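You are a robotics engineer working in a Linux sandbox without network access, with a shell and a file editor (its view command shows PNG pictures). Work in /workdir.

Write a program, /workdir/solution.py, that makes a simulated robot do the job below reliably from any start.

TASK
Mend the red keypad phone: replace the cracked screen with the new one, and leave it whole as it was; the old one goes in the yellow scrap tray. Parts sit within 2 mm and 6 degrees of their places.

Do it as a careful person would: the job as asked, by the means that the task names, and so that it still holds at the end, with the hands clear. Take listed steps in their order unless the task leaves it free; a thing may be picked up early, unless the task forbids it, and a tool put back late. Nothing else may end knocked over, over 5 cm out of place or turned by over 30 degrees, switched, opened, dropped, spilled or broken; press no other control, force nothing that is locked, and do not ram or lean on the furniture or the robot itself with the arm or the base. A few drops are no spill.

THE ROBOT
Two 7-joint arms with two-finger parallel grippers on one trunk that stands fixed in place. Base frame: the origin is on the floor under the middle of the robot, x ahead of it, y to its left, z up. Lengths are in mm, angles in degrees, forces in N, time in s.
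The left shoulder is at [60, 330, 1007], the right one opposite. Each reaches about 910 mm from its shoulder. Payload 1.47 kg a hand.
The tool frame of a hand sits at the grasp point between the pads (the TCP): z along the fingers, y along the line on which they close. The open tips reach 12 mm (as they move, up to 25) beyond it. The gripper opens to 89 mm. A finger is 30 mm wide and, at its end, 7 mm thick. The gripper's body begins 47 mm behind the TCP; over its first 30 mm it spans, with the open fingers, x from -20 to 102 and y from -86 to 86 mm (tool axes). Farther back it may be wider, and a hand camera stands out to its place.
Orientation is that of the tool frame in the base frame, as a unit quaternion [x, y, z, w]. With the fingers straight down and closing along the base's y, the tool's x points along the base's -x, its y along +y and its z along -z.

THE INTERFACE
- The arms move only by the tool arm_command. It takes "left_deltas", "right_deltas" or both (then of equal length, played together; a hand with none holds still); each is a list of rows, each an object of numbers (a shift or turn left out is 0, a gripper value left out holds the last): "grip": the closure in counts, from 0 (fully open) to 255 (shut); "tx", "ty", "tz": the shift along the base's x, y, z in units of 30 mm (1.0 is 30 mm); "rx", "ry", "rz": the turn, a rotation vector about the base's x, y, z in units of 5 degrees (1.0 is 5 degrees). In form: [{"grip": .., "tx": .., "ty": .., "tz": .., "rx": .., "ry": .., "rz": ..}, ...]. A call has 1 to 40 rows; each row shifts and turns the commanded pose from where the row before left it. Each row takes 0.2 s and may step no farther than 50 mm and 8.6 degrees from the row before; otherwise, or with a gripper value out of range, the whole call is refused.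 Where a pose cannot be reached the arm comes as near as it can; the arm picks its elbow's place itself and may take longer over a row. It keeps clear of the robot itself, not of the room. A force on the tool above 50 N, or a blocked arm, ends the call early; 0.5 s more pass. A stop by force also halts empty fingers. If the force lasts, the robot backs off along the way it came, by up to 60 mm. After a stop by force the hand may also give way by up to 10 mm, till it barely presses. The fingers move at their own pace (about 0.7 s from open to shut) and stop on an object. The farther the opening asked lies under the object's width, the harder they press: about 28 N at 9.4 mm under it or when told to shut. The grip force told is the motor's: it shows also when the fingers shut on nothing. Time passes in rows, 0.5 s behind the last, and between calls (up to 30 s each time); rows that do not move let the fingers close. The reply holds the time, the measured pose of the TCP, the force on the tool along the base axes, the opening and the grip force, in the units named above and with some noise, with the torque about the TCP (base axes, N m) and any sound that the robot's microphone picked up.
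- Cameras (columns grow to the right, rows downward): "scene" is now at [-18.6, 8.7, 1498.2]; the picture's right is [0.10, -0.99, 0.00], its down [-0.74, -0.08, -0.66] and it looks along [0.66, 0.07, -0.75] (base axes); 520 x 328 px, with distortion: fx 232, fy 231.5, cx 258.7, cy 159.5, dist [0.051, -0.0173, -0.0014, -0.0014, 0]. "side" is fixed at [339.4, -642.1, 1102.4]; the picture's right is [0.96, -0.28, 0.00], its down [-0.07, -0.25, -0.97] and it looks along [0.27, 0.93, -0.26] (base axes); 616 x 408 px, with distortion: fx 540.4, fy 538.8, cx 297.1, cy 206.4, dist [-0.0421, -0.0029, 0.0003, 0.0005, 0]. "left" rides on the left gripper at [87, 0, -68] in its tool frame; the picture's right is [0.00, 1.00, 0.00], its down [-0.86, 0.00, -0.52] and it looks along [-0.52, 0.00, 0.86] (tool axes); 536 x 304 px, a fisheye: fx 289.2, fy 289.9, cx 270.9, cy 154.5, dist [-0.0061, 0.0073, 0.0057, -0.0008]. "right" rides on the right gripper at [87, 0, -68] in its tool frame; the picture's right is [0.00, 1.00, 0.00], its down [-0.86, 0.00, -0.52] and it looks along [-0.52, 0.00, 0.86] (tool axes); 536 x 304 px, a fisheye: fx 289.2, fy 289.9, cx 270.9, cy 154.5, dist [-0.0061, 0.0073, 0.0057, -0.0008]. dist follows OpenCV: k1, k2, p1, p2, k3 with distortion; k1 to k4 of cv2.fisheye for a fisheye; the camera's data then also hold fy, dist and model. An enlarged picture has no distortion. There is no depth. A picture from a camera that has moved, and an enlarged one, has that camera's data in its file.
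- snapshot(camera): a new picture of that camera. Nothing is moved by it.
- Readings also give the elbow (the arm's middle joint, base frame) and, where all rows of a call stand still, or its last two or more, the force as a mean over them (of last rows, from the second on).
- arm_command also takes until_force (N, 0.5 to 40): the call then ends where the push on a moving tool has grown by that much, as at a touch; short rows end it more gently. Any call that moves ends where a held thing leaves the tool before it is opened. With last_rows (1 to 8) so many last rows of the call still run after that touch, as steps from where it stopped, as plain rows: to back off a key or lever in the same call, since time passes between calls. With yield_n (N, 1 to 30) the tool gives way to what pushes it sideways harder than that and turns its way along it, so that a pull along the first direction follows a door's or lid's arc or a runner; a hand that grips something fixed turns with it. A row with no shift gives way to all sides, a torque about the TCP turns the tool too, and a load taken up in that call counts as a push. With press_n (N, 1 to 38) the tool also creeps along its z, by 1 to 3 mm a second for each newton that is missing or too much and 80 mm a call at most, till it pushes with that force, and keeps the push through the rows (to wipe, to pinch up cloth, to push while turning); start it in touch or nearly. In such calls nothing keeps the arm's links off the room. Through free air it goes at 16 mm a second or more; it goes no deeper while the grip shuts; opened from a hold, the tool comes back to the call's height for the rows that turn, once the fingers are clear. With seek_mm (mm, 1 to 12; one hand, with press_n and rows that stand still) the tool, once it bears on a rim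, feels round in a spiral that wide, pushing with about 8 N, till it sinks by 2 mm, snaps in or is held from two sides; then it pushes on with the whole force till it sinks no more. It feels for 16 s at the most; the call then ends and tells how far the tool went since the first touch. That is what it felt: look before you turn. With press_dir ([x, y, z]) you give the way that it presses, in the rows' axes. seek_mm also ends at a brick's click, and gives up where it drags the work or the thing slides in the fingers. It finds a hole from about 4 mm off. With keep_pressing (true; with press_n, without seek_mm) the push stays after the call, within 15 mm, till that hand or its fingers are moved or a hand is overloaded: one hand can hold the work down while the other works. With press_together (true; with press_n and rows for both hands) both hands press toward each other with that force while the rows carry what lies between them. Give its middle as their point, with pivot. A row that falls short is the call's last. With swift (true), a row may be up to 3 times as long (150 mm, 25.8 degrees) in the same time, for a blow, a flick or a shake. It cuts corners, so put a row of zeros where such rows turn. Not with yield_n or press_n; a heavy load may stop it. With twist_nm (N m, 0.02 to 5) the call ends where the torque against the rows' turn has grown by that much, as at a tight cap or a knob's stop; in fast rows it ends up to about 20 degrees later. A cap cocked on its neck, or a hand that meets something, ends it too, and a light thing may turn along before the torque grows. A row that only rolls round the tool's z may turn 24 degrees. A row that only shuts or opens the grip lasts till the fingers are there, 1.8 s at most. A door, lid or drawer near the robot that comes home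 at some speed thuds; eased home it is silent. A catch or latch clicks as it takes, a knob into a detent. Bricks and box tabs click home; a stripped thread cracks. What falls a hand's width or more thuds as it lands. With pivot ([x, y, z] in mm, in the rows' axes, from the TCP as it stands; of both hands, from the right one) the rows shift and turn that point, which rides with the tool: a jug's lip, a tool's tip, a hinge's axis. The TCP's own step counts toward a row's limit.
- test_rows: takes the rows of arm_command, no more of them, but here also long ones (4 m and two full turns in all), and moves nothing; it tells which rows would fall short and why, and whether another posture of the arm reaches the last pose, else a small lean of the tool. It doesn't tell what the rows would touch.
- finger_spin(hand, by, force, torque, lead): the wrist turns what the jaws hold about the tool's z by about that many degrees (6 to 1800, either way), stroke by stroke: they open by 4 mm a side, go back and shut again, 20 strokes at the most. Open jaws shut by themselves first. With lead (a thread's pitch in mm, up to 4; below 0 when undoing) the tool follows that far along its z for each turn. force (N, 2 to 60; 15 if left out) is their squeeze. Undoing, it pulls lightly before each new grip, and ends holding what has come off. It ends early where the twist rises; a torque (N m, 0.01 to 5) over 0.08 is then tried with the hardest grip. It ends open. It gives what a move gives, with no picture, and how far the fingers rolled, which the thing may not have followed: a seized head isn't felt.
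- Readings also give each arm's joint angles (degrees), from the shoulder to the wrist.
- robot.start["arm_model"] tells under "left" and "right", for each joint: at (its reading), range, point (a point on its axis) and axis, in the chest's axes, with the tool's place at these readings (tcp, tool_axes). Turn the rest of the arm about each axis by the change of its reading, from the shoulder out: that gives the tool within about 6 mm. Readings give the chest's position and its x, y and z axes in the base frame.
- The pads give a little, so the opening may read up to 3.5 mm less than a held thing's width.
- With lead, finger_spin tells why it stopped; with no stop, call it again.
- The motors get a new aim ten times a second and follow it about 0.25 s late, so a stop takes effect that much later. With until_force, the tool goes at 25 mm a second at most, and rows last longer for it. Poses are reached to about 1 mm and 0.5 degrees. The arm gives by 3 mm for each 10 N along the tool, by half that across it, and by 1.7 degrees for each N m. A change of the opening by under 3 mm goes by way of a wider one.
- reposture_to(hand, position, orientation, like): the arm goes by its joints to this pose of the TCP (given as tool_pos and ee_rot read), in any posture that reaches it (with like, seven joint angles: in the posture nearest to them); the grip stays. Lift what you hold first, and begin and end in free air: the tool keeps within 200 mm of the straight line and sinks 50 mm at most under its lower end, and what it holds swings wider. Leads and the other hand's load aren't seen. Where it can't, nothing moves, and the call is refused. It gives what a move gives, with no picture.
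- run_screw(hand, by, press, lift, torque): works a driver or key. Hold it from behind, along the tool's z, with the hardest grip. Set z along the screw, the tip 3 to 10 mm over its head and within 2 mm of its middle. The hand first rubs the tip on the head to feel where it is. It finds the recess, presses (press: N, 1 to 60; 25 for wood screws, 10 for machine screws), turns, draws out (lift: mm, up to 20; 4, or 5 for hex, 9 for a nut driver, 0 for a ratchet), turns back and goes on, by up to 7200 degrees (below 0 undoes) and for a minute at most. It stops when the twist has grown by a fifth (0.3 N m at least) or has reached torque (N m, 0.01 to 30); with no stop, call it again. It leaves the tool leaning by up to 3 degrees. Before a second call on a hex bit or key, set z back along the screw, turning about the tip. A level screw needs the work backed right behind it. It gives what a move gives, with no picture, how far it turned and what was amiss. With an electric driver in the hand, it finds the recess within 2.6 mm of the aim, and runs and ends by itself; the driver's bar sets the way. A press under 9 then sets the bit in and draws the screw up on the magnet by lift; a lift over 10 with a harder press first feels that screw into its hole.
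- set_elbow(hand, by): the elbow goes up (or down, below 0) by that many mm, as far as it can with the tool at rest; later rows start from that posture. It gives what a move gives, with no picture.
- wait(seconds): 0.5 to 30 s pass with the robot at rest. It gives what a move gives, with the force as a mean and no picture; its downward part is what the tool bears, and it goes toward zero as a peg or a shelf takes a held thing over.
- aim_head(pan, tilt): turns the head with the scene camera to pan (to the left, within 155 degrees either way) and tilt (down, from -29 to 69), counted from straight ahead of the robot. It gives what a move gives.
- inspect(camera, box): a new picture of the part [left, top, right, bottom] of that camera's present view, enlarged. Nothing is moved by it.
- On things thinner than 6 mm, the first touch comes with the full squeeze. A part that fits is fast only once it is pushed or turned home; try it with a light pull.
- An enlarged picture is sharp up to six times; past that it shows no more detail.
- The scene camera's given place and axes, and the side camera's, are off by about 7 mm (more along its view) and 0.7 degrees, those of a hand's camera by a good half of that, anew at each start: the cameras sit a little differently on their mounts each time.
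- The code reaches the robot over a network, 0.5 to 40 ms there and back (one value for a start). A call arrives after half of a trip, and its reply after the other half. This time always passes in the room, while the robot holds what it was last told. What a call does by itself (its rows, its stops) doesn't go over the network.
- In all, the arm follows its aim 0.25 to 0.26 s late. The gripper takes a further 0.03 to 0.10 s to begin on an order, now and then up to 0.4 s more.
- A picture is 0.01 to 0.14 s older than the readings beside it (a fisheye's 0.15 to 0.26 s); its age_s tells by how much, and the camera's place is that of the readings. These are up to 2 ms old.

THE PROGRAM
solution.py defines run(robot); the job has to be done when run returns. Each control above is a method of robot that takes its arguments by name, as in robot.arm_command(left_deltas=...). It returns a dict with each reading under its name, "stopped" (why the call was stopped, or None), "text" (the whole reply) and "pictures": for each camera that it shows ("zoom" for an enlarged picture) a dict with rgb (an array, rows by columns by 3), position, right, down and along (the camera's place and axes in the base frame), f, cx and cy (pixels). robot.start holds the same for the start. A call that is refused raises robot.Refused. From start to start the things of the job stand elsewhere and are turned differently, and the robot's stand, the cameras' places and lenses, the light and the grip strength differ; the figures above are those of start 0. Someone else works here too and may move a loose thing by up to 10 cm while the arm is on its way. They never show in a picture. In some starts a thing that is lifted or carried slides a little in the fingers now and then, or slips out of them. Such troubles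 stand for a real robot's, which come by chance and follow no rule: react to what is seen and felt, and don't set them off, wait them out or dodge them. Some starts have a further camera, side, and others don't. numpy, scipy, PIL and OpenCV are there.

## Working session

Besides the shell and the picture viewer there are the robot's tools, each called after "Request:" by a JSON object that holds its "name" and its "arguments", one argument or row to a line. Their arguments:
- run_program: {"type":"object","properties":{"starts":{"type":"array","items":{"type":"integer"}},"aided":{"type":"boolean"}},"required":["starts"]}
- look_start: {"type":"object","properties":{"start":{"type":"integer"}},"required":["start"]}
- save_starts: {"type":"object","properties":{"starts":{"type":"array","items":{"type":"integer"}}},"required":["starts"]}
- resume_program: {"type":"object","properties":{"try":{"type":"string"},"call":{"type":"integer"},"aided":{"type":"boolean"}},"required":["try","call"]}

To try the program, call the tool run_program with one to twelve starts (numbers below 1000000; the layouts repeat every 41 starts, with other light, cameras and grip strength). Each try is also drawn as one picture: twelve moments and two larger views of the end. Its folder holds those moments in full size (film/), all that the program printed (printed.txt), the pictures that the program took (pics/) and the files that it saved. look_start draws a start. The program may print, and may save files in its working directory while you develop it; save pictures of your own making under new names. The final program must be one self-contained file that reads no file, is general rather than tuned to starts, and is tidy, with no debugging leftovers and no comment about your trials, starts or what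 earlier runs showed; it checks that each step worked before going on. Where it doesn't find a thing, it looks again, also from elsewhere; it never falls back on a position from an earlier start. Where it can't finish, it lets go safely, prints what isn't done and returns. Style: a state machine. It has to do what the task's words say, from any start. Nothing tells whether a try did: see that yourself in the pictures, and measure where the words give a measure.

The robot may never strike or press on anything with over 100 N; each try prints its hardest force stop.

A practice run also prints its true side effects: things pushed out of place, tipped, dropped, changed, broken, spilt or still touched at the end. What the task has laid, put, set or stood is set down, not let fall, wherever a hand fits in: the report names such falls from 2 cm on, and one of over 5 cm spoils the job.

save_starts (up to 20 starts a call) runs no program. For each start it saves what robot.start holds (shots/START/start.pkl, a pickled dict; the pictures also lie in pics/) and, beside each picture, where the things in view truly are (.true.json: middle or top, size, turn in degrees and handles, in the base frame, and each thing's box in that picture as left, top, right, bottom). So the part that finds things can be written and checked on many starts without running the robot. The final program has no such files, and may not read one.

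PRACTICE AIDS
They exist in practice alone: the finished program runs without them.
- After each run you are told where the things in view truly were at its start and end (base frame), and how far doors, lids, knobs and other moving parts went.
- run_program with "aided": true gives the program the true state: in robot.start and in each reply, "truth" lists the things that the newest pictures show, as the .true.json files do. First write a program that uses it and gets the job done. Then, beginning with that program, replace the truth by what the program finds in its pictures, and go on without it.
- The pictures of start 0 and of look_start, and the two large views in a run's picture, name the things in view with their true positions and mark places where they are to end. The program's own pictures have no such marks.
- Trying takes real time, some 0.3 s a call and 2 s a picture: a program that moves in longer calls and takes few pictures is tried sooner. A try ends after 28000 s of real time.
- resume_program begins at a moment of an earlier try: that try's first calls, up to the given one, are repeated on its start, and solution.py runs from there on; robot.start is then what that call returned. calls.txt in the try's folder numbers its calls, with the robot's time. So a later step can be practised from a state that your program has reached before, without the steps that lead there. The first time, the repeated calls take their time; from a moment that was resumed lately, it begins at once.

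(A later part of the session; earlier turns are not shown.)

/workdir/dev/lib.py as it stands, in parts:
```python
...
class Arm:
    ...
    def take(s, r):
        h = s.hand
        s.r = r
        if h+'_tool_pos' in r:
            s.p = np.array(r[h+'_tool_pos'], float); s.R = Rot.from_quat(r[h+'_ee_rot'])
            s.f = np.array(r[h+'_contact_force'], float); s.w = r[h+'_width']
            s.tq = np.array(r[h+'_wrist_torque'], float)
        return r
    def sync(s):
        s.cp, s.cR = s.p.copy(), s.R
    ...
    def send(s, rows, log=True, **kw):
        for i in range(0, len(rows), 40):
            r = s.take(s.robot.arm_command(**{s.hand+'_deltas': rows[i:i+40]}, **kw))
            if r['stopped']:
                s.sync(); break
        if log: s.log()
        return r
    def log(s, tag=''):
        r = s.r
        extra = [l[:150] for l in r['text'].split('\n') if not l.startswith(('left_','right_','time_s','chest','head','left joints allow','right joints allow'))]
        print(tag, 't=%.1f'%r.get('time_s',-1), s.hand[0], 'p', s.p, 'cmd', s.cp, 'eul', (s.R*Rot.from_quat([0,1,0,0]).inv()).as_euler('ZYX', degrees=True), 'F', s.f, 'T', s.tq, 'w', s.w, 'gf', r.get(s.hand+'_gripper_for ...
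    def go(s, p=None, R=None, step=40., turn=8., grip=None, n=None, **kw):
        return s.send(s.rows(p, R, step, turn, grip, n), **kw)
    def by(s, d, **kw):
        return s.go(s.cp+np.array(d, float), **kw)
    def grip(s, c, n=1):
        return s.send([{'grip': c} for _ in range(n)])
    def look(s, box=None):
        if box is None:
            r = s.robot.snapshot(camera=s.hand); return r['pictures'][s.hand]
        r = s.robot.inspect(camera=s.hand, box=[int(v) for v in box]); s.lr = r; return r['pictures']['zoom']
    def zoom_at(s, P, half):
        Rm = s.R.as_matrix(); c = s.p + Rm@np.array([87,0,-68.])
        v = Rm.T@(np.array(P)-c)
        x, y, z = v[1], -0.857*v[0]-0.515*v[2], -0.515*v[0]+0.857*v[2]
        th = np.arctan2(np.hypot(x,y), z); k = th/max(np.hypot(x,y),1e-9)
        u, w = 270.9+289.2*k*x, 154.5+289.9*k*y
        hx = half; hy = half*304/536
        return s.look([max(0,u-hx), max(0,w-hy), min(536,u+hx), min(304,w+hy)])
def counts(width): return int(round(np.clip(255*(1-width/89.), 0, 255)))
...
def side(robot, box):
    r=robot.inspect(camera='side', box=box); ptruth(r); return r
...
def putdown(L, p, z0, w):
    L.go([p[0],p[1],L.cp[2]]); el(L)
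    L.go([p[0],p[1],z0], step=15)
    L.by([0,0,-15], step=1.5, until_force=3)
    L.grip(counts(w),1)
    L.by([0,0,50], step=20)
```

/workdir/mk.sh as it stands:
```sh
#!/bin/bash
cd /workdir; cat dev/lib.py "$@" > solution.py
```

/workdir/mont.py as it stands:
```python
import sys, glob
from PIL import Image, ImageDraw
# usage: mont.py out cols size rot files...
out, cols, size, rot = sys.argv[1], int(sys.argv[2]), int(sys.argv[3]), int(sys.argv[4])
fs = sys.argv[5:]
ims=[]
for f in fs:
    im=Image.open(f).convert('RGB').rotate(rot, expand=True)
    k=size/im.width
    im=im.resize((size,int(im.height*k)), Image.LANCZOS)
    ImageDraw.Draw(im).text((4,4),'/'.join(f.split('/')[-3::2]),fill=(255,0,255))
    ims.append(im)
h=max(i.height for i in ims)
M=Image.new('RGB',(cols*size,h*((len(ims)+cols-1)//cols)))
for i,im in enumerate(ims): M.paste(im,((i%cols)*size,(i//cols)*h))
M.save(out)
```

```bash
cd /workdir; cat runs/010_start0/printed.txt | grep -E 'elbow|heard|stopped|leant' | cut -c1-200;  python3 mont.py pics/m.png 4 450 0 $(ls runs/010_start0/pics/*.png | grep -v 000_)
```

```text
rep [659.6 160.3 930.2] elbow [237.2, 226.0, 1221.7] [38.0, 35.4, -31.3, 78.9, 18.6, 70.6, 5.3] []
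 t=13.1 l p [700.6 159.4 792.1] cmd [700. 160. 792.] eul [-180.     -0.11   -0.11] F [ 1.   0.4 -0.3] T [ 0.   -0.02  0.02] w 58.7 gf 27.6 ['heard: pop']
 [715.5 260.9 818.4] elbow [302.8, 245.3, 1157.5] [24.9, 50.3, -29.1, 72.9, 24.8, 63.0, -6.6] []
 t=19.8 l p [715.6 264.6 765.8] cmd [715.6 264.6 765.8] eul [-180.     -0.11   -0.11] F [ 0.7 -0.2  0.1] T [ 0.01  0.03 -0.03] w 58.7 gf 27.6 ["stopped in row 6 (left hand): the force on the tool chan
 [591.1 345.5 811.2] elbow [226.8, 268.8, 1242.7] [29.8, 27.9, -34.0, 112.6, 21.3, 45.8, -16.2] []
 t=36.1 l p [590.4 345.3 766.6] cmd [590.4 345.3 766.6] eul [-180.     -0.11   -0.11] F [ 0.1 -1.  -0.1] T [ 0.01 -0.02 -0.03] w 33.8 gf 25.1 ["stopped in row 5 (left hand): the force on the tool chan
 t=44.8 l p [698.5 159.9 793.2] cmd [700. 160. 793.] eul [-180.     -0.34   -0.34] F [ 0.5 -0.5 -0.2] T [ 0.   -0.01  0.03] w 54.1 gf 25.2 ['heard: pop']
 [574.2 265.4 812.9] elbow [209.4, 250.2, 1254.3] [37.9, 25.1, -32.5, 115.7, 18.6, 44.7, -5.7] []
 t=52.0 l p [574.8 264.4 768.8] cmd [574.8 264.4 768.8] eul [-180.     -0.34   -0.34] F [-1.2 -0.4  0.3] T [0.01 0.05 0.05] w 54.1 gf 26.1 ["stopped in row 6 (left hand): the force on the tool changed
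 t=60.8 l p [699.6 159.6 781.6] cmd [699.6 159.6 781.6] eul [-179.88   -0.34   -0.34] F [-0.2  0.  -0.2] T [0.03 0.02 0.04] w 52.7 gf 1.1 ["stopped in row 13 (left hand): the force on the tool changed
```

View /workdir/pics/m.png

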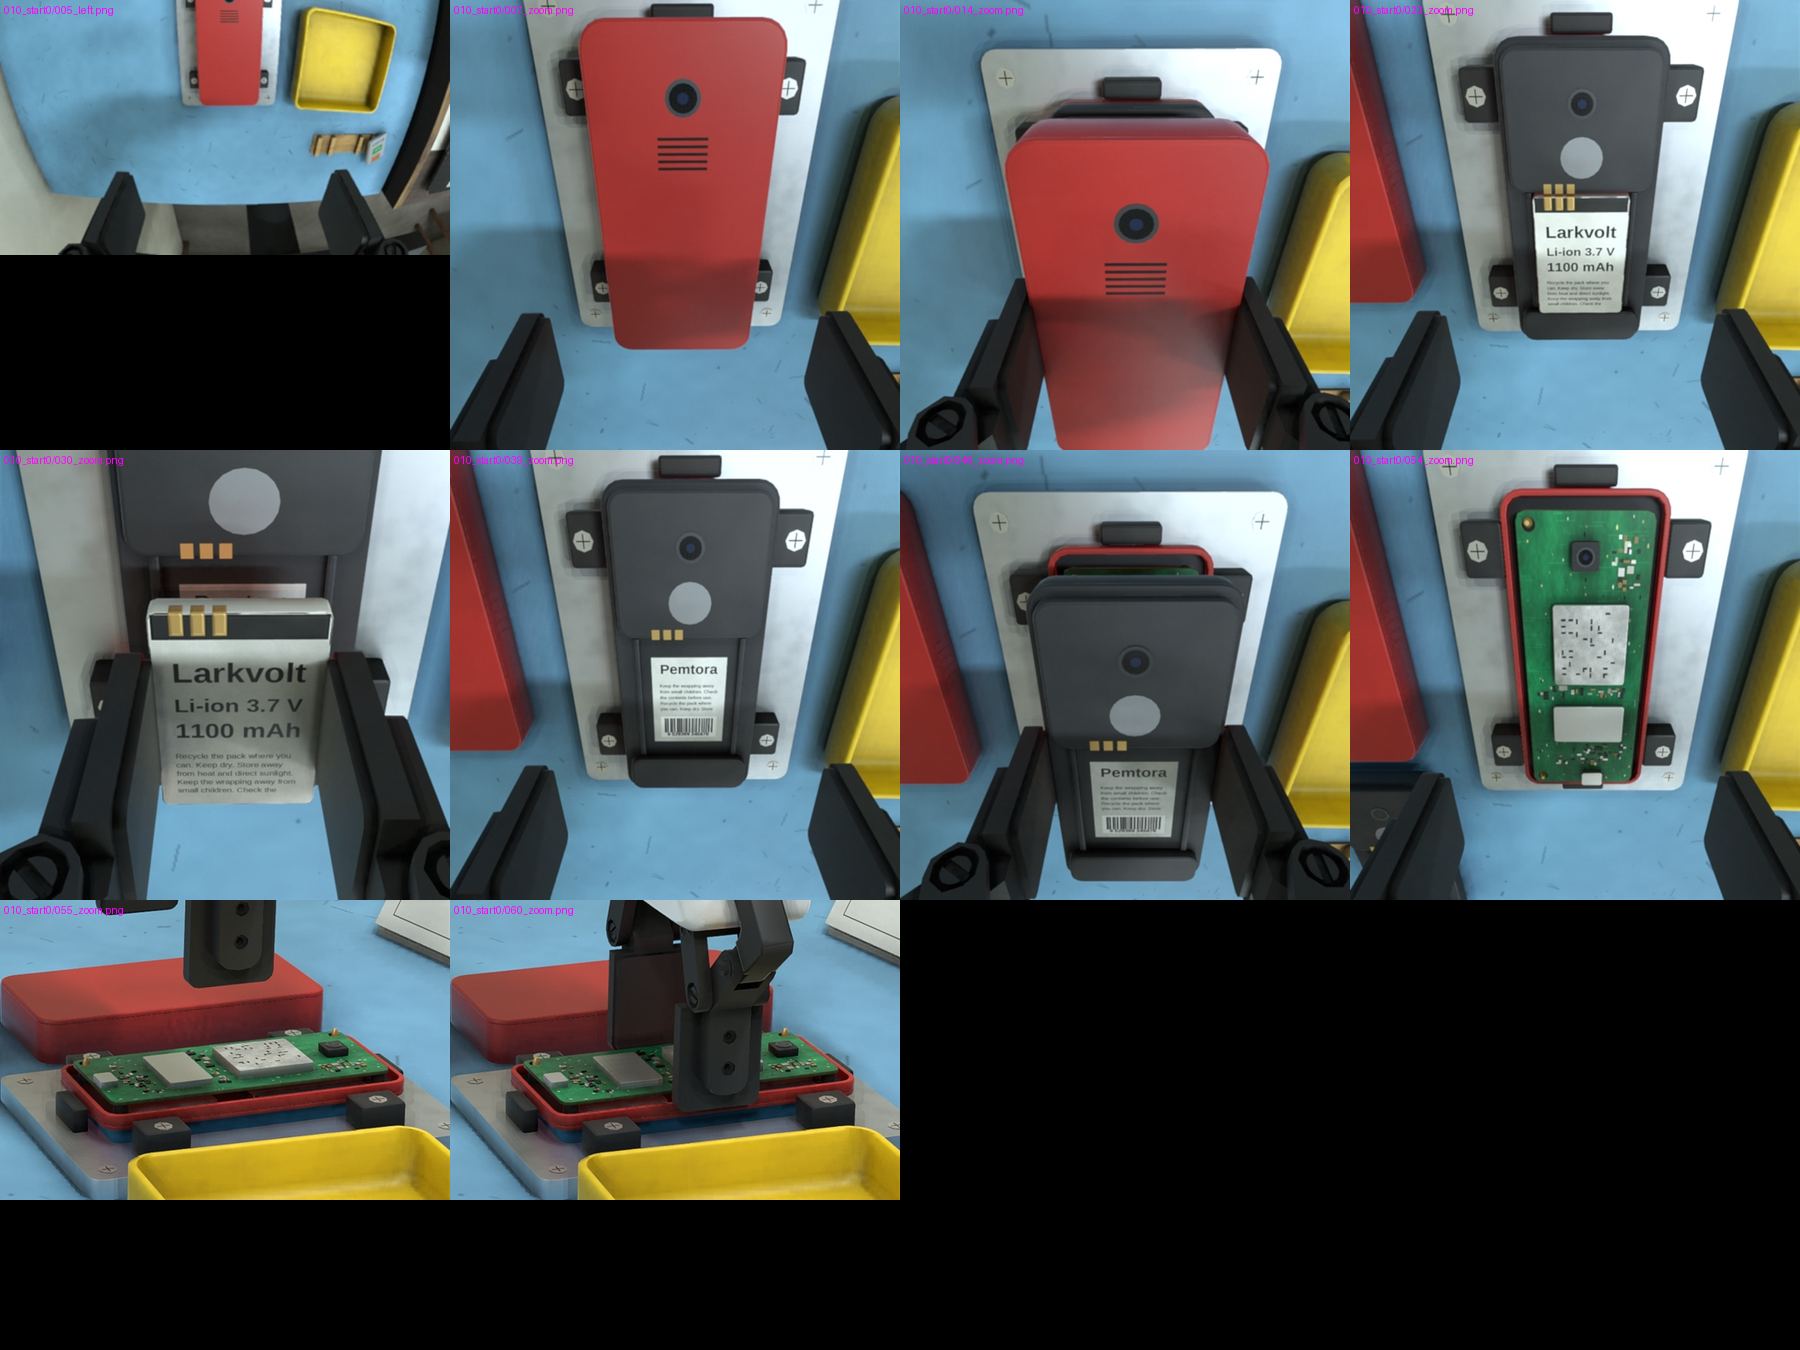

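```bash
cd /workdir; tail -3 runs/010_start0/calls.txt; cat > dev/e1.py <<'EOF'
def run(robot):
    P = np.array([700,160,0.])
    L = Arm(robot,'left')
    L.by([0,0,2.2])
    L.grip(counts(36),1)
    for i in range(5): L.by([0,0,1.5])
    L.by([0,0,15], step=5)
    side(robot,[325,215,415,295])
    L.look([120,0,420,300])
    putdown(L,P+[15,190,0],770,54)
    L.zoom_at(P+[15,190,741], 150)
    L.go(P+[-20,0,830], grip=counts(76))
    L.zoom_at(P+[0,0,765], 150)
    side(robot,[325,230,415,295])
    L.go(P+[-10,0,800])
    L.zoom_at(P+[23,0,760], 110)
    L.go(P+[23,0,800], grip=counts(42))
    L.go(P+[23,0,790], step=10)
    L.by([0,0,-15], step=1, until_force=2)
    side(robot,[325,230,415,295])
    L.look([170,90,370,290])
EOF
./mk.sh dev/e1.py
```

```text
48 57.7 s arm_command
49 60.8 s arm_command
50 60.8 s inspect
```

Request:
{"name": "resume_program", "arguments": {
  "try": "010_start0",
  "call": 49,
  "aided": true
}}

```text
start 0: the program ran to its end; ended at 80 s after 26 calls; force stops 0; side effects: mend front is still touched; picture: runs/011_start0/film.png
truly, at the start (base frame, mm): new screen middle [560.0, -54.0, 749.0], turned -73.0 degrees; red front shell middle [700.0, 160.0, 760.0], turned -90.0 degrees; red battery cover middle [700.0, 160.0, 768.0], turned -90.0 degrees; yellow scrap tray top [681.0, 33.0, 744.0], turned 88.0 degrees; kitchen scale middle [600.0, -250.0, 787.0], turned -90.0 degrees; kitchen scale tare button middle [514.0, -305.0, 797.0], slid to -0.0 (shut 0.0, open 2.0); yellow scrap tray middle [681.0, 33.0, 752.0], turned 88.0 degrees
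truly, at the end (base frame, mm): new screen middle [560.0, -54.0, 749.0], turned -73.0 degrees; green keypad board middle [716.0, 351.0, 743.0], turned -90.0 degrees; small white battery middle [590.0, 345.0, 743.0], turned -90.0 degrees; red front shell middle [700.0, 160.0, 760.0], turned -90.0 degrees; black inner frame middle [575.0, 264.0, 748.0], turned -90.0 degrees; red battery cover middle [715.0, 265.0, 749.0], turned -90.0 degrees; cracked screen middle [723.0, 160.0, 759.0], turned -90.0 degrees; yellow scrap tray top [681.0, 33.0, 744.0], turned 88.0 degrees; yellow scrap tray middle [681.0, 33.0, 752.0], turned 88.0 degrees; phone leaflet middle [985.0, 157.0, 873.0], turned -80.0 degrees; kitchen scale tare button middle [514.0, -305.0, 797.0], slid to -0.0 (shut 0.0, open 2.0); kitchen scale middle [600.0, -250.0, 787.0], turned -90.0 degrees; bottom left small parts cabinet drawer middle [804.0, -230.0, 807.0], slid to 0.0 (shut 0.0, open 125.0); third left small parts cabinet drawer middle [804.0, -230.0, 880.0], slid to 0.0 (shut 0.0, open 125.0); bottom second small parts cabinet drawer middle [901.0, -230.0, 807.0], slid to 0.0 (shut 0.0, open 125.0); second left small parts cabinet drawer middle [804.0, -230.0, 953.0], slid to 0.0 (shut 0.0, open 125.0)
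truly, parts that move: kitchen scale tare button slides from 0 (shut) to 2 (open) mm: -0 at the start, -0 to -0 on the way, -0 at the end; bottom left small parts cabinet drawer slides from 0 (shut) to 125 (open) mm: 0 at the start, 0 to 0 on the way, 0 at the end; third left small parts cabinet drawer slides from 0 (shut) to 125 (open) mm: 0 at the start, 0 to 0 on the way, 0 at the end; bottom second small parts cabinet drawer slides from 0 (shut) to 125 (open) mm: 0 at the start, 0 to 0 on the way, 0 at the end; second left small parts cabinet drawer slides from 0 (shut) to 125 (open) mm: 0 at the start, 0 to 0 on the way, 0 at the end
07.8] elbow [310.3, 288.2, 1161.3] [14.5, 49.1, -24.3, 75.1, 20.6, 60.4, -12.6] []
 t=67.0 l p [714.9 351.7 771.3] cmd [715. 350. 770.] eul [-180.     -0.34   -0.34] F [-1.  -0.1  0.4] T [-0.03  0.    0.  ] w 44.0 gf 19.5 
 t=69.0 l p [714.7 350.5 764.1] cmd [714.7 350.5 764.1] eul [-180.     -0.34   -0.34] F [0.  0.  0.7] T [-0.04 -0.01 -0.02] w 44.0 gf 19.7 ["stopped in row 7 (left hand): the force on the tool changed by as much as was asked; the commanded pose now lies on the row's line, as far along as th"]
 t=69.9 l p [714.7 350.5 764. ] cmd [714.7 350.5 764.1] eul [-180.     -0.34   -0.34] F [-0.4 -0.5  0.5] T [ 0.01  0.03 -0.01] w 54.1 gf 0.0 
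 t=71.0 l p [715.3 349.5 814.4] cmd [714.7 350.5 814.1] eul [-180.     -0.34   -0.34] F [-0.6 -0.2  0.4] T [-0.02 -0.02  0.02] w 54.1 gf 0.1 
 t=73.3 l p [680.3 161.  829.3] cmd [680. 160. 830.] eul [-180.     -0.34   -0.34] F [ 0.5  0.2 -0.4] T [ 0.02 -0.02  0.01] w 76.0 gf 0.0 
   T new screen [560.0, -54.0, 749.0] [36.0, 44.0, 5.0] -73.0 17 [740.0, 758.0]
   T green keypad board [716.0, 351.0, 743.0] [44.0, 110.0, 5.0] -90.0 0 [740.0, 745.0]
   T red front shell [700.0, 160.0, 760.0] [54.0, 120.0, 11.0] -90.0 0 [754.0, 766.0]
   T red battery cover [715.0, 265.0, 749.0] [59.0, 125.0, 19.0] -90.0 0 [740.0, 759.0]
   T cracked screen [723.0, 160.0, 759.0] [36.0, 44.0, 5.0] -90.0 0 [756.0, 761.0]
 t=74.8 l p [689.7 159.4 800.8] cmd [690. 160. 800.] eul [-180.     -0.34   -0.34] F [ 0.  -0.3  1. ] T [ 0.   -0.02  0.03] w 76.0 gf 0.1 
 t=75.7 l p [723.3 160.9 801.1] cmd [723. 160. 800.] eul [-180.     -0.34   -0.34] F [0.3 0.7 0.1] T [-0.01  0.05  0.  ] w 41.8 gf 0.1 
 t=77.2 l p [722.8 159.9 789.8] cmd [723. 160. 790.] eul [-180.     -0.23   -0.34] F [ 0.5  0.7 -0.3] T [ 0.03 -0.03 -0.01] w 41.8 gf 0.2 
 t=79.5 l p [722.8 160.  784.1] cmd [722.8 160.  784.1] eul [-180.     -0.23   -0.34] F [-0.3  0.5  0.8] T [-0.02  0.01  0.02] w 41.8 gf 0.0 ["stopped in row 9 (left hand): the force on the tool changed by as much as was asked; the commanded pose now lies on the row's line, as far along as th"]
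   T new screen [560.0, -54.0, 749.0] [36.0, 44.0, 5.0] -73.0 17 [740.0, 758.0]
   T green keypad board [716.0, 351.0, 743.0] [44.0, 110.0, 5.0] -90.0 0 [740.0, 745.0]
   T red front shell [700.0, 160.0, 760.0] [54.0, 120.0, 11.0] -90.0 0 [754.0, 766.0]
   T red battery cover [715.0, 265.0, 749.0] [59.0, 125.0, 19.0] -90.0 0 [740.0, 759.0]
   T cracked screen [723.0, 160.0, 759.0] [36.0, 44.0, 5.0] -90.0 0 [756.0, 761.0]
```

```bash
cd /workdir; cat runs/011_start0/printed.txt | grep -v '  T' | cut -c1-200;  python3 mont.py pics/m.png 3 560 0 $(ls runs/011_start0/pics/*.png | grep -v 000_)
```

```text
 t=58.6 l p [699.  160.1 784.2] cmd [700.1 159.5 784.1] eul [-180.     -0.34   -0.34] F [-0.5  0.5  0.3] T [-0.02  0.02  0.04] w 52.6 gf 0.1 
 t=59.5 l p [699.1 160.1 784.3] cmd [700.1 159.5 784.1] eul [-180.     -0.34   -0.34] F [ 1.   0.1 -0.5] T [-0.03 -0.03  0.01] w 44.0 gf 19.1 
 t=60.2 l p [699.2 160.4 785.2] cmd [700.1 159.5 785.6] eul [-180.     -0.34   -0.34] F [-0.8 -0.4 -0.5] T [ 0.   -0.02  0.01] w 44.0 gf 20.2 
 t=60.9 l p [699.1 160.4 787.1] cmd [700.1 159.5 787.1] eul [-180.     -0.34   -0.34] F [-0.2 -0.1 -1.2] T [-0.02  0.02  0.04] w 44.0 gf 19.7 
 t=61.6 l p [699.3 160.3 789.2] cmd [700.1 159.5 788.6] eul [-180.     -0.34   -0.34] F [ 0.1  0.4 -0.7] T [-0.03  0.   -0.01] w 44.0 gf 20.0 
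 t=62.4 l p [699.3 160.2 790.4] cmd [700.1 159.5 790.1] eul [-180.     -0.34   -0.34] F [-0.2  0.2 -0.1] T [0.   0.01 0.03] w 44.0 gf 19.4 
 t=63.1 l p [699.2 160.2 792.4] cmd [700.1 159.5 791.6] eul [-180.     -0.34   -0.34] F [-0.5 -0.2  0. ] T [ 0.01 -0.03 -0.01] w 44.0 gf 19.8 
 t=64.2 l p [699.1 160.3 808.3] cmd [700.1 159.5 806.6] eul [-180.     -0.34   -0.34] F [-0.8 -0.2  0.2] T [-0.02  0.02 -0.03] w 44.0 gf 19.2 
 t=65.9 l p [714.  353.1 807.8] cmd [715.  350.  806.6] eul [-180.     -0.34   -0.34] F [ 0.1  0.8 -0.2] T [-0.02 -0.03 -0.01] w 44.0 gf 19.2 
 [714.  353.1 807.8] elbow [310.3, 288.2, 1161.3] [14.5, 49.1, -24.3, 75.1, 20.6, 60.4, -12.6] []
 t=67.0 l p [714.9 351.7 771.3] cmd [715. 350. 770.] eul [-180.     -0.34   -0.34] F [-1.  -0.1  0.4] T [-0.03  0.    0.  ] w 44.0 gf 19.5 
 t=69.0 l p [714.7 350.5 764.1] cmd [714.7 350.5 764.1] eul [-180.     -0.34   -0.34] F [0.  0.  0.7] T [-0.04 -0.01 -0.02] w 44.0 gf 19.7 ["stopped in row 7 (left hand): the force on the tool changed
 t=69.9 l p [714.7 350.5 764. ] cmd [714.7 350.5 764.1] eul [-180.     -0.34   -0.34] F [-0.4 -0.5  0.5] T [ 0.01  0.03 -0.01] w 54.1 gf 0.0 
 t=71.0 l p [715.3 349.5 814.4] cmd [714.7 350.5 814.1] eul [-180.     -0.34   -0.34] F [-0.6 -0.2  0.4] T [-0.02 -0.02  0.02] w 54.1 gf 0.1 
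 t=73.3 l p [680.3 161.  829.3] cmd [680. 160. 830.] eul [-180.     -0.34   -0.34] F [ 0.5  0.2 -0.4] T [ 0.02 -0.02  0.01] w 76.0 gf 0.0 
 t=74.8 l p [689.7 159.4 800.8] cmd [690. 160. 800.] eul [-180.     -0.34   -0.34] F [ 0.  -0.3  1. ] T [ 0.   -0.02  0.03] w 76.0 gf 0.1 
 t=75.7 l p [723.3 160.9 801.1] cmd [723. 160. 800.] eul [-180.     -0.34   -0.34] F [0.3 0.7 0.1] T [-0.01  0.05  0.  ] w 41.8 gf 0.1 
 t=77.2 l p [722.8 159.9 789.8] cmd [723. 160. 790.] eul [-180.     -0.23   -0.34] F [ 0.5  0.7 -0.3] T [ 0.03 -0.03 -0.01] w 41.8 gf 0.2 
 t=79.5 l p [722.8 160.  784.1] cmd [722.8 160.  784.1] eul [-180.     -0.23   -0.34] F [-0.3  0.5  0.8] T [-0.02  0.01  0.02] w 41.8 gf 0.0 ["stopped in row 9 (left hand): the force on the tool chang
```

View /workdir/pics/m.png

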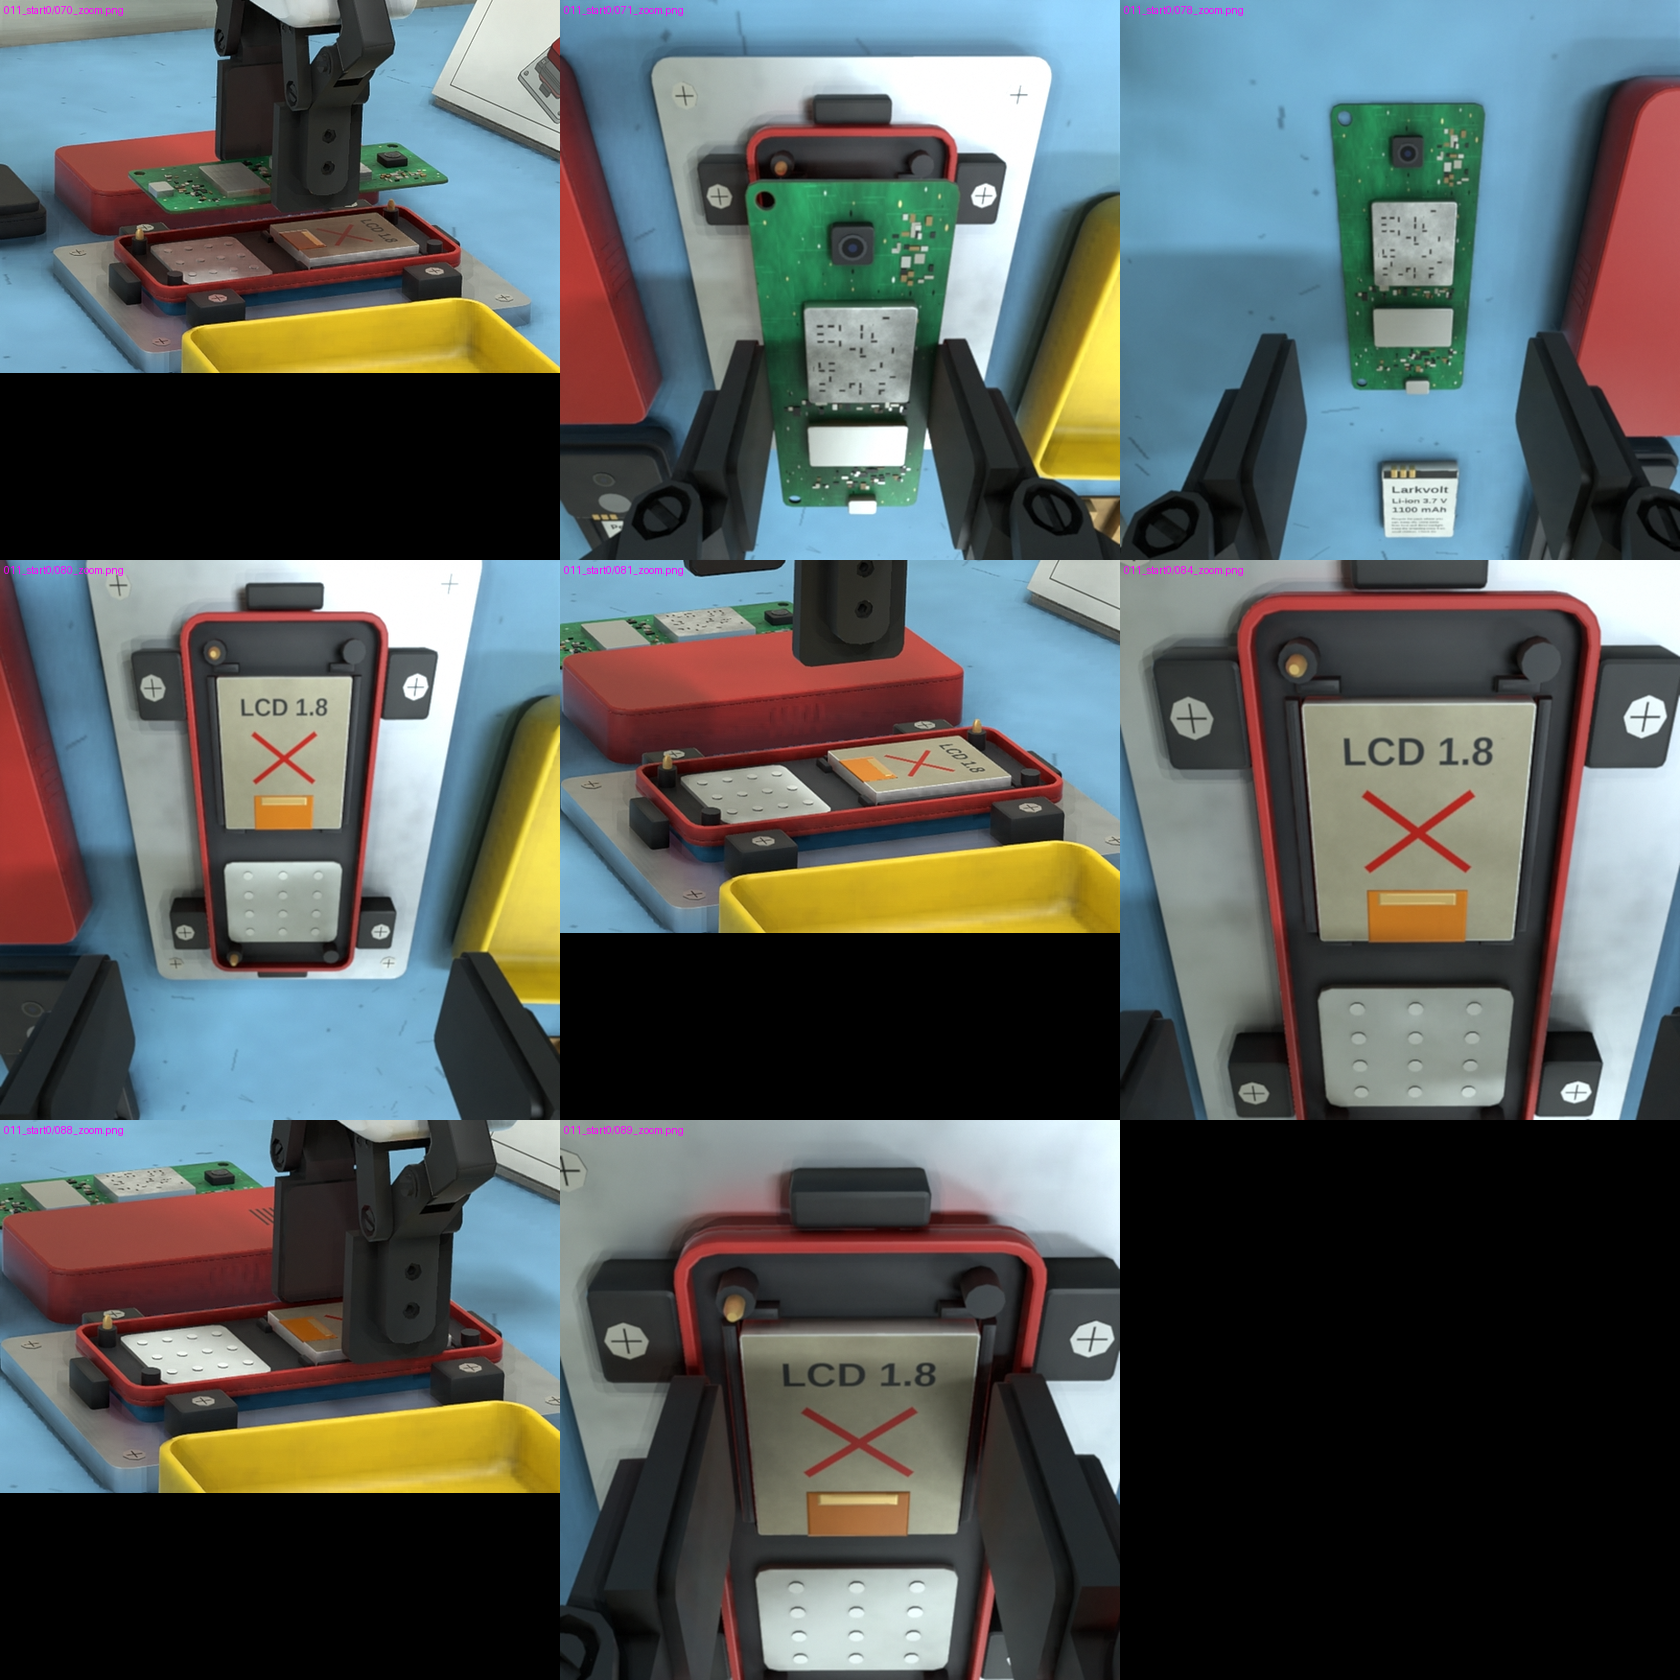

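```bash
cd /workdir; tail -4 runs/011_start0/calls.txt; cat > dev/e1.py <<'EOF'
def run(robot):
    P = np.array([700,160,0.])
    L = Arm(robot,'left')
    L.send([{}]*4, press_n=3)
    L.take(robot.wait(seconds=0.5)); L.log()
    L.sync()
    L.grip(counts(28),1)
    L.take(robot.wait(seconds=0.5)); L.log()
    side(robot,[325,230,415,295])
    for i in range(5): L.by([0,0,1.5])
    L.by([0,0,15], step=5)
    side(robot,[325,215,415,295])
    L.look([170,90,370,290])
    L.go([681,33,810])
    L.go([681,33,780], step=15)
    L.by([0,0,-15], step=1.5, until_force=3)
    L.grip(counts(46),1)
    L.by([0,0,40], step=20)
    L.go(P+[-10,0,810], grip=0)
    L.zoom_at(P+[23,0,760], 110)
    side(robot,[325,230,415,295])
    L.go(P+[-10,0,800])
    L.zoom_at(P+[40,0,760], 60)
    L.go(P+[-60,0,800])
    L.zoom_at(P+[0,0,760], 110)
    L.go(P+[50,0,800])
    L.zoom_at(P+[30,0,760], 80)
    L.go(P+[10,70,800])
    L.zoom_at(P+[30,0,760], 80)
EOF
./mk.sh dev/e1.py
```

```text
72 77.2 s arm_command
73 79.5 s arm_command
74 79.5 s inspect
75 79.6 s inspect
```

Request:
{"name": "resume_program", "arguments": {
  "try": "011_start0",
  "call": 73,
  "aided": true
}}

```text
start 0: the program ran to its end; ended at 99 s after 29 calls; force stops 0; side effects: none; picture: runs/012_start0/film.png
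truly, at the start (base frame, mm): new screen middle [560.0, -54.0, 749.0], turned -73.0 degrees; red front shell middle [700.0, 160.0, 760.0], turned -90.0 degrees; red battery cover middle [700.0, 160.0, 768.0], turned -90.0 degrees; yellow scrap tray top [681.0, 33.0, 744.0], turned 88.0 degrees; kitchen scale middle [600.0, -250.0, 787.0], turned -90.0 degrees; kitchen scale tare button middle [514.0, -305.0, 797.0], slid to -0.0 (shut 0.0, open 2.0); yellow scrap tray middle [681.0, 33.0, 752.0], turned 88.0 degrees
truly, at the end (base frame, mm): new screen middle [560.0, -54.0, 749.0], turned -73.0 degrees; green keypad board middle [715.0, 351.0, 743.0], turned -90.0 degrees; small white battery middle [590.0, 345.0, 743.0], turned -90.0 degrees; red front shell middle [700.0, 160.0, 760.0], turned -90.0 degrees; black inner frame middle [575.0, 264.0, 748.0], turned -90.0 degrees; red battery cover middle [715.0, 265.0, 749.0], turned -90.0 degrees; cracked screen middle [722.0, 160.0, 759.0], turned -90.0 degrees; yellow scrap tray top [683.0, 32.0, 744.0], turned 88.0 degrees; yellow scrap tray middle [683.0, 32.0, 752.0], turned 88.0 degrees; phone leaflet middle [985.0, 157.0, 873.0], turned -80.0 degrees; kitchen scale tare button middle [514.0, -305.0, 797.0], slid to -0.0 (shut 0.0, open 2.0); kitchen scale middle [600.0, -250.0, 787.0], turned -90.0 degrees
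truly, parts that move: kitchen scale tare button slides from 0 (shut) to 2 (open) mm: -0 at the start, -0 to -0 on the way, -0 at the end; bottom left small parts cabinet drawer slides from 0 (shut) to 125 (open) mm: 0 at the start, 0 to 0 on the way, 0 at the end; third left small parts cabinet drawer slides from 0 (shut) to 125 (open) mm: 0 at the start, 0 to 0 on the way, 0 at the end; second left small parts cabinet drawer slides from 0 (shut) to 125 (open) mm: 0 at the start, 0 to 0 on the way, 0 at the end; bottom second small parts cabinet drawer slides from 0 (shut) to 125 (open) mm: 0 at the start, 0 to 0 on the way, 0 at the end
0, 52.0, 6.0] -90.0 0 [740.0, 746.0]
   T red front shell [700.0, 160.0, 760.0] [54.0, 120.0, 11.0] -90.0 0 [754.0, 766.0]
   T black inner frame [575.0, 264.0, 748.0] [54.0, 120.0, 16.0] -90.0 0 [740.0, 756.0]
   T red battery cover [715.0, 265.0, 749.0] [59.0, 125.0, 19.0] -90.0 0 [740.0, 759.0]
   T cracked screen [722.0, 160.0, 759.0] [36.0, 44.0, 5.0] -90.0 0 [756.0, 761.0]
 t=88.3 l p [681.5  33.7 805.7] cmd [681.  33. 810.] eul [179.89  -0.34  -0.34] F [0.5 0.5 0.5] T [-0.04  0.02  0.  ] w 28.0 gf 0.0 
 t=89.2 l p [680.3  32.6 776.9] cmd [681.  33. 780.] eul [179.89  -0.46  -0.11] F [-0.2  0.6 -0.4] T [-0.01  0.02  0.02] w 28.0 gf 0.0 
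 t=91.7 l p [681.7  32.3 769. ] cmd [681.7  32.3 769. ] eul [179.89  -0.34  -0.11] F [-0.8 -1.3  0.3] T [-0.03 -0.01  0.02] w 28.0 gf 0.2 ["stopped in row 10 (left hand): the force on the tool changed by as much as was asked; the commanded pose now lies on the row's line, as far along as t"]
 t=92.6 l p [681.   32.7 768.7] cmd [681.7  32.3 769. ] eul [179.89  -0.34  -0.11] F [ 0.1 -0.1  0.1] T [ 0.   -0.01  0.  ] w 45.9 gf 0.0 
 t=93.5 l p [680.4  32.4 807.1] cmd [681.7  32.3 809. ] eul [179.89  -0.34  -0.11] F [-0.3  0.2  0.2] T [ 0.02 -0.03 -0.04] w 45.9 gf 0.0 
 t=95.0 l p [688.6 161.1 809.9] cmd [690. 160. 810.] eul [179.89  -0.34  -0.23] F [-0.6  1.   0.6] T [-0.03 -0.01  0.02] w 88.7 gf 0.1 
   T new screen [560.0, -54.0, 749.0] [36.0, 44.0, 5.0] -73.0 17 [740.0, 758.0]
   T green keypad board [715.0, 351.0, 743.0] [44.0, 110.0, 5.0] -90.0 0 [740.0, 745.0]
   T small white battery [590.0, 345.0, 743.0] [34.0, 52.0, 6.0] -90.0 0 [740.0, 746.0]
   T red front shell [700.0, 160.0, 760.0] [54.0, 120.0, 11.0] -90.0 0 [754.0, 766.0]
   T black inner frame [575.0, 264.0, 748.0] [54.0, 120.0, 16.0] -90.0 0 [740.0, 756.0]
   T red battery cover [715.0, 265.0, 749.0] [59.0, 125.0, 19.0] -90.0 0 [740.0, 759.0]
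   T cracked screen [722.0, 160.0, 759.0] [36.0, 44.0, 5.0] -90.0 0 [756.0, 761.0]
 t=95.7 l p [688.5 160.2 799.6] cmd [690. 160. 800.] eul [179.89  -0.34  -0.23] F [1.3 0.7 0.5] T [0.   0.02 0.01] w 88.7 gf 0.1 
 t=96.7 l p [638.6 160.6 799.6] cmd [640. 160. 800.] eul [179.89  -0.34  -0.23] F [-1.3  0.6 -0.4] T [0.02 0.03 0.02] w 88.7 gf 0.2 
 t=97.8 l p [750.1 160.  800. ] cmd [750. 160. 800.] eul [-180.     -0.34   -0.23] F [ 0.1 -0.7  0.6] T [ 0.02 -0.02 -0.01] w 88.7 gf 0.1 
 t=99.0 l p [708.8 230.4 799.9] cmd [710. 230. 800.] eul [-180.     -0.23    0.  ] F [ 0.  -0.5 -0.5] T [ 0.01 -0.02  0.02] w 88.7 gf 0.1
```

```bash
cd /workdir; cat runs/012_start0/printed.txt | grep -E ' t=|cracked' | cut -c1-200;  python3 mont.py pics/m.png 3 560 0 $(ls runs/012_start0/pics/*.png | grep -v 000_)
```

```text
 t=78.9 l p [723.  159.8 783.9] cmd [723.  159.9 784.2] eul [-180.     -0.34   -0.23] F [-1.9  1.2  3.2] T [-0.06  0.02 -0.04] w 42.2 gf 0.2 
 t=79.9 l p [723.  159.8 783.9] cmd [723.  159.9 784.2] eul [-180.     -0.34   -0.23] F [-1.4  0.   3.8] T [-0.03 -0.01 -0.05] w 42.2 gf 0.3 
 t=81.0 l p [724.1 159.2 785.8] cmd [723.  159.8 783.9] eul [179.89   0.11  -0.11] F [0.8 1.3 5.4] T [0.07 0.05 0.01] w 28.2 gf 1.0 
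 t=82.0 l p [724.1 159.2 785.8] cmd [723.  159.8 783.9] eul [179.89   0.11  -0.23] F [0.9 0.6 5.3] T [0.05 0.02 0.  ] w 28.2 gf 1.1 
   T cracked screen [723.0, 160.0, 758.0] [36.0, 44.0, 5.0] -90.0 0 [756.0, 761.0]
 t=82.8 l p [723.7 159.1 785.8] cmd [723.  159.8 785.4] eul [179.89  -0.23  -0.23] F [ 0.6 -0.2  2.9] T [ 0.01 -0.02 -0.02] w 28.0 gf 0.2 
 t=83.5 l p [723.1 159.3 786. ] cmd [723.  159.8 786.9] eul [179.89  -0.23  -0.23] F [-0.7 -0.2  2.8] T [ 0.06 -0.05  0.  ] w 28.0 gf 0.2 
 t=84.4 l p [722.7 159.4 786.2] cmd [723.  159.8 788.4] eul [179.89  -0.34  -0.11] F [ 0.4 -0.8 -0.2] T [ 0.01 -0.02  0.02] w 28.0 gf 0.1 
 t=85.1 l p [723.2 159.4 787.9] cmd [723.  159.8 789.9] eul [179.89  -0.34  -0.11] F [-0.3  0.3  0.9] T [0.   0.01 0.02] w 28.0 gf 0.0 
 t=85.8 l p [722.9 159.4 788.8] cmd [723.  159.8 791.4] eul [179.89  -0.34  -0.11] F [0.7 0.8 0.5] T [-0.02 -0.05 -0.01] w 28.0 gf 0.1 
 t=86.9 l p [722.4 159.4 804.6] cmd [723.  159.8 806.4] eul [179.89  -0.34  -0.11] F [-0.5 -1.2  1. ] T [0. 0. 0.] w 28.0 gf 0.1 
   T cracked screen [722.0, 160.0, 759.0] [36.0, 44.0, 5.0] -90.0 0 [756.0, 761.0]
 t=88.3 l p [681.5  33.7 805.7] cmd [681.  33. 810.] eul [179.89  -0.34  -0.34] F [0.5 0.5 0.5] T [-0.04  0.02  0.  ] w 28.0 gf 0.0 
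 t=89.2 l p [680.3  32.6 776.9] cmd [681.  33. 780.] eul [179.89  -0.46  -0.11] F [-0.2  0.6 -0.4] T [-0.01  0.02  0.02] w 28.0 gf 0.0 
 t=91.7 l p [681.7  32.3 769. ] cmd [681.7  32.3 769. ] eul [179.89  -0.34  -0.11] F [-0.8 -1.3  0.3] T [-0.03 -0.01  0.02] w 28.0 gf 0.2 ["stopped in row 10 (left hand): the force on the tool changed
 t=92.6 l p [681.   32.7 768.7] cmd [681.7  32.3 769. ] eul [179.89  -0.34  -0.11] F [ 0.1 -0.1  0.1] T [ 0.   -0.01  0.  ] w 45.9 gf 0.0 
 t=93.5 l p [680.4  32.4 807.1] cmd [681.7  32.3 809. ] eul [179.89  -0.34  -0.11] F [-0.3  0.2  0.2] T [ 0.02 -0.03 -0.04] w 45.9 gf 0.0 
 t=95.0 l p [688.6 161.1 809.9] cmd [690. 160. 810.] eul [179.89  -0.34  -0.23] F [-0.6  1.   0.6] T [-0.03 -0.01  0.02] w 88.7 gf 0.1 
   T cracked screen [722.0, 160.0, 759.0] [36.0, 44.0, 5.0] -90.0 0 [756.0, 761.0]
 t=95.7 l p [688.5 160.2 799.6] cmd [690. 160. 800.] eul [179.89  -0.34  -0.23] F [1.3 0.7 0.5] T [0.   0.02 0.01] w 88.7 gf 0.1 
 t=96.7 l p [638.6 160.6 799.6] cmd [640. 160. 800.] eul [179.89  -0.34  -0.23] F [-1.3  0.6 -0.4] T [0.02 0.03 0.02] w 88.7 gf 0.2 
 t=97.8 l p [750.1 160.  800. ] cmd [750. 160. 800.] eul [-180.     -0.34   -0.23] F [ 0.1 -0.7  0.6] T [ 0.02 -0.02 -0.01] w 88.7 gf 0.1 
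 t=99.0 l p [708.8 230.4 799.9] cmd [710. 230. 800.] eul [-180.     -0.23    0.  ] F [ 0.  -0.5 -0.5] T [ 0.01 -0.02  0.02] w 88.7 gf 0.1 
```

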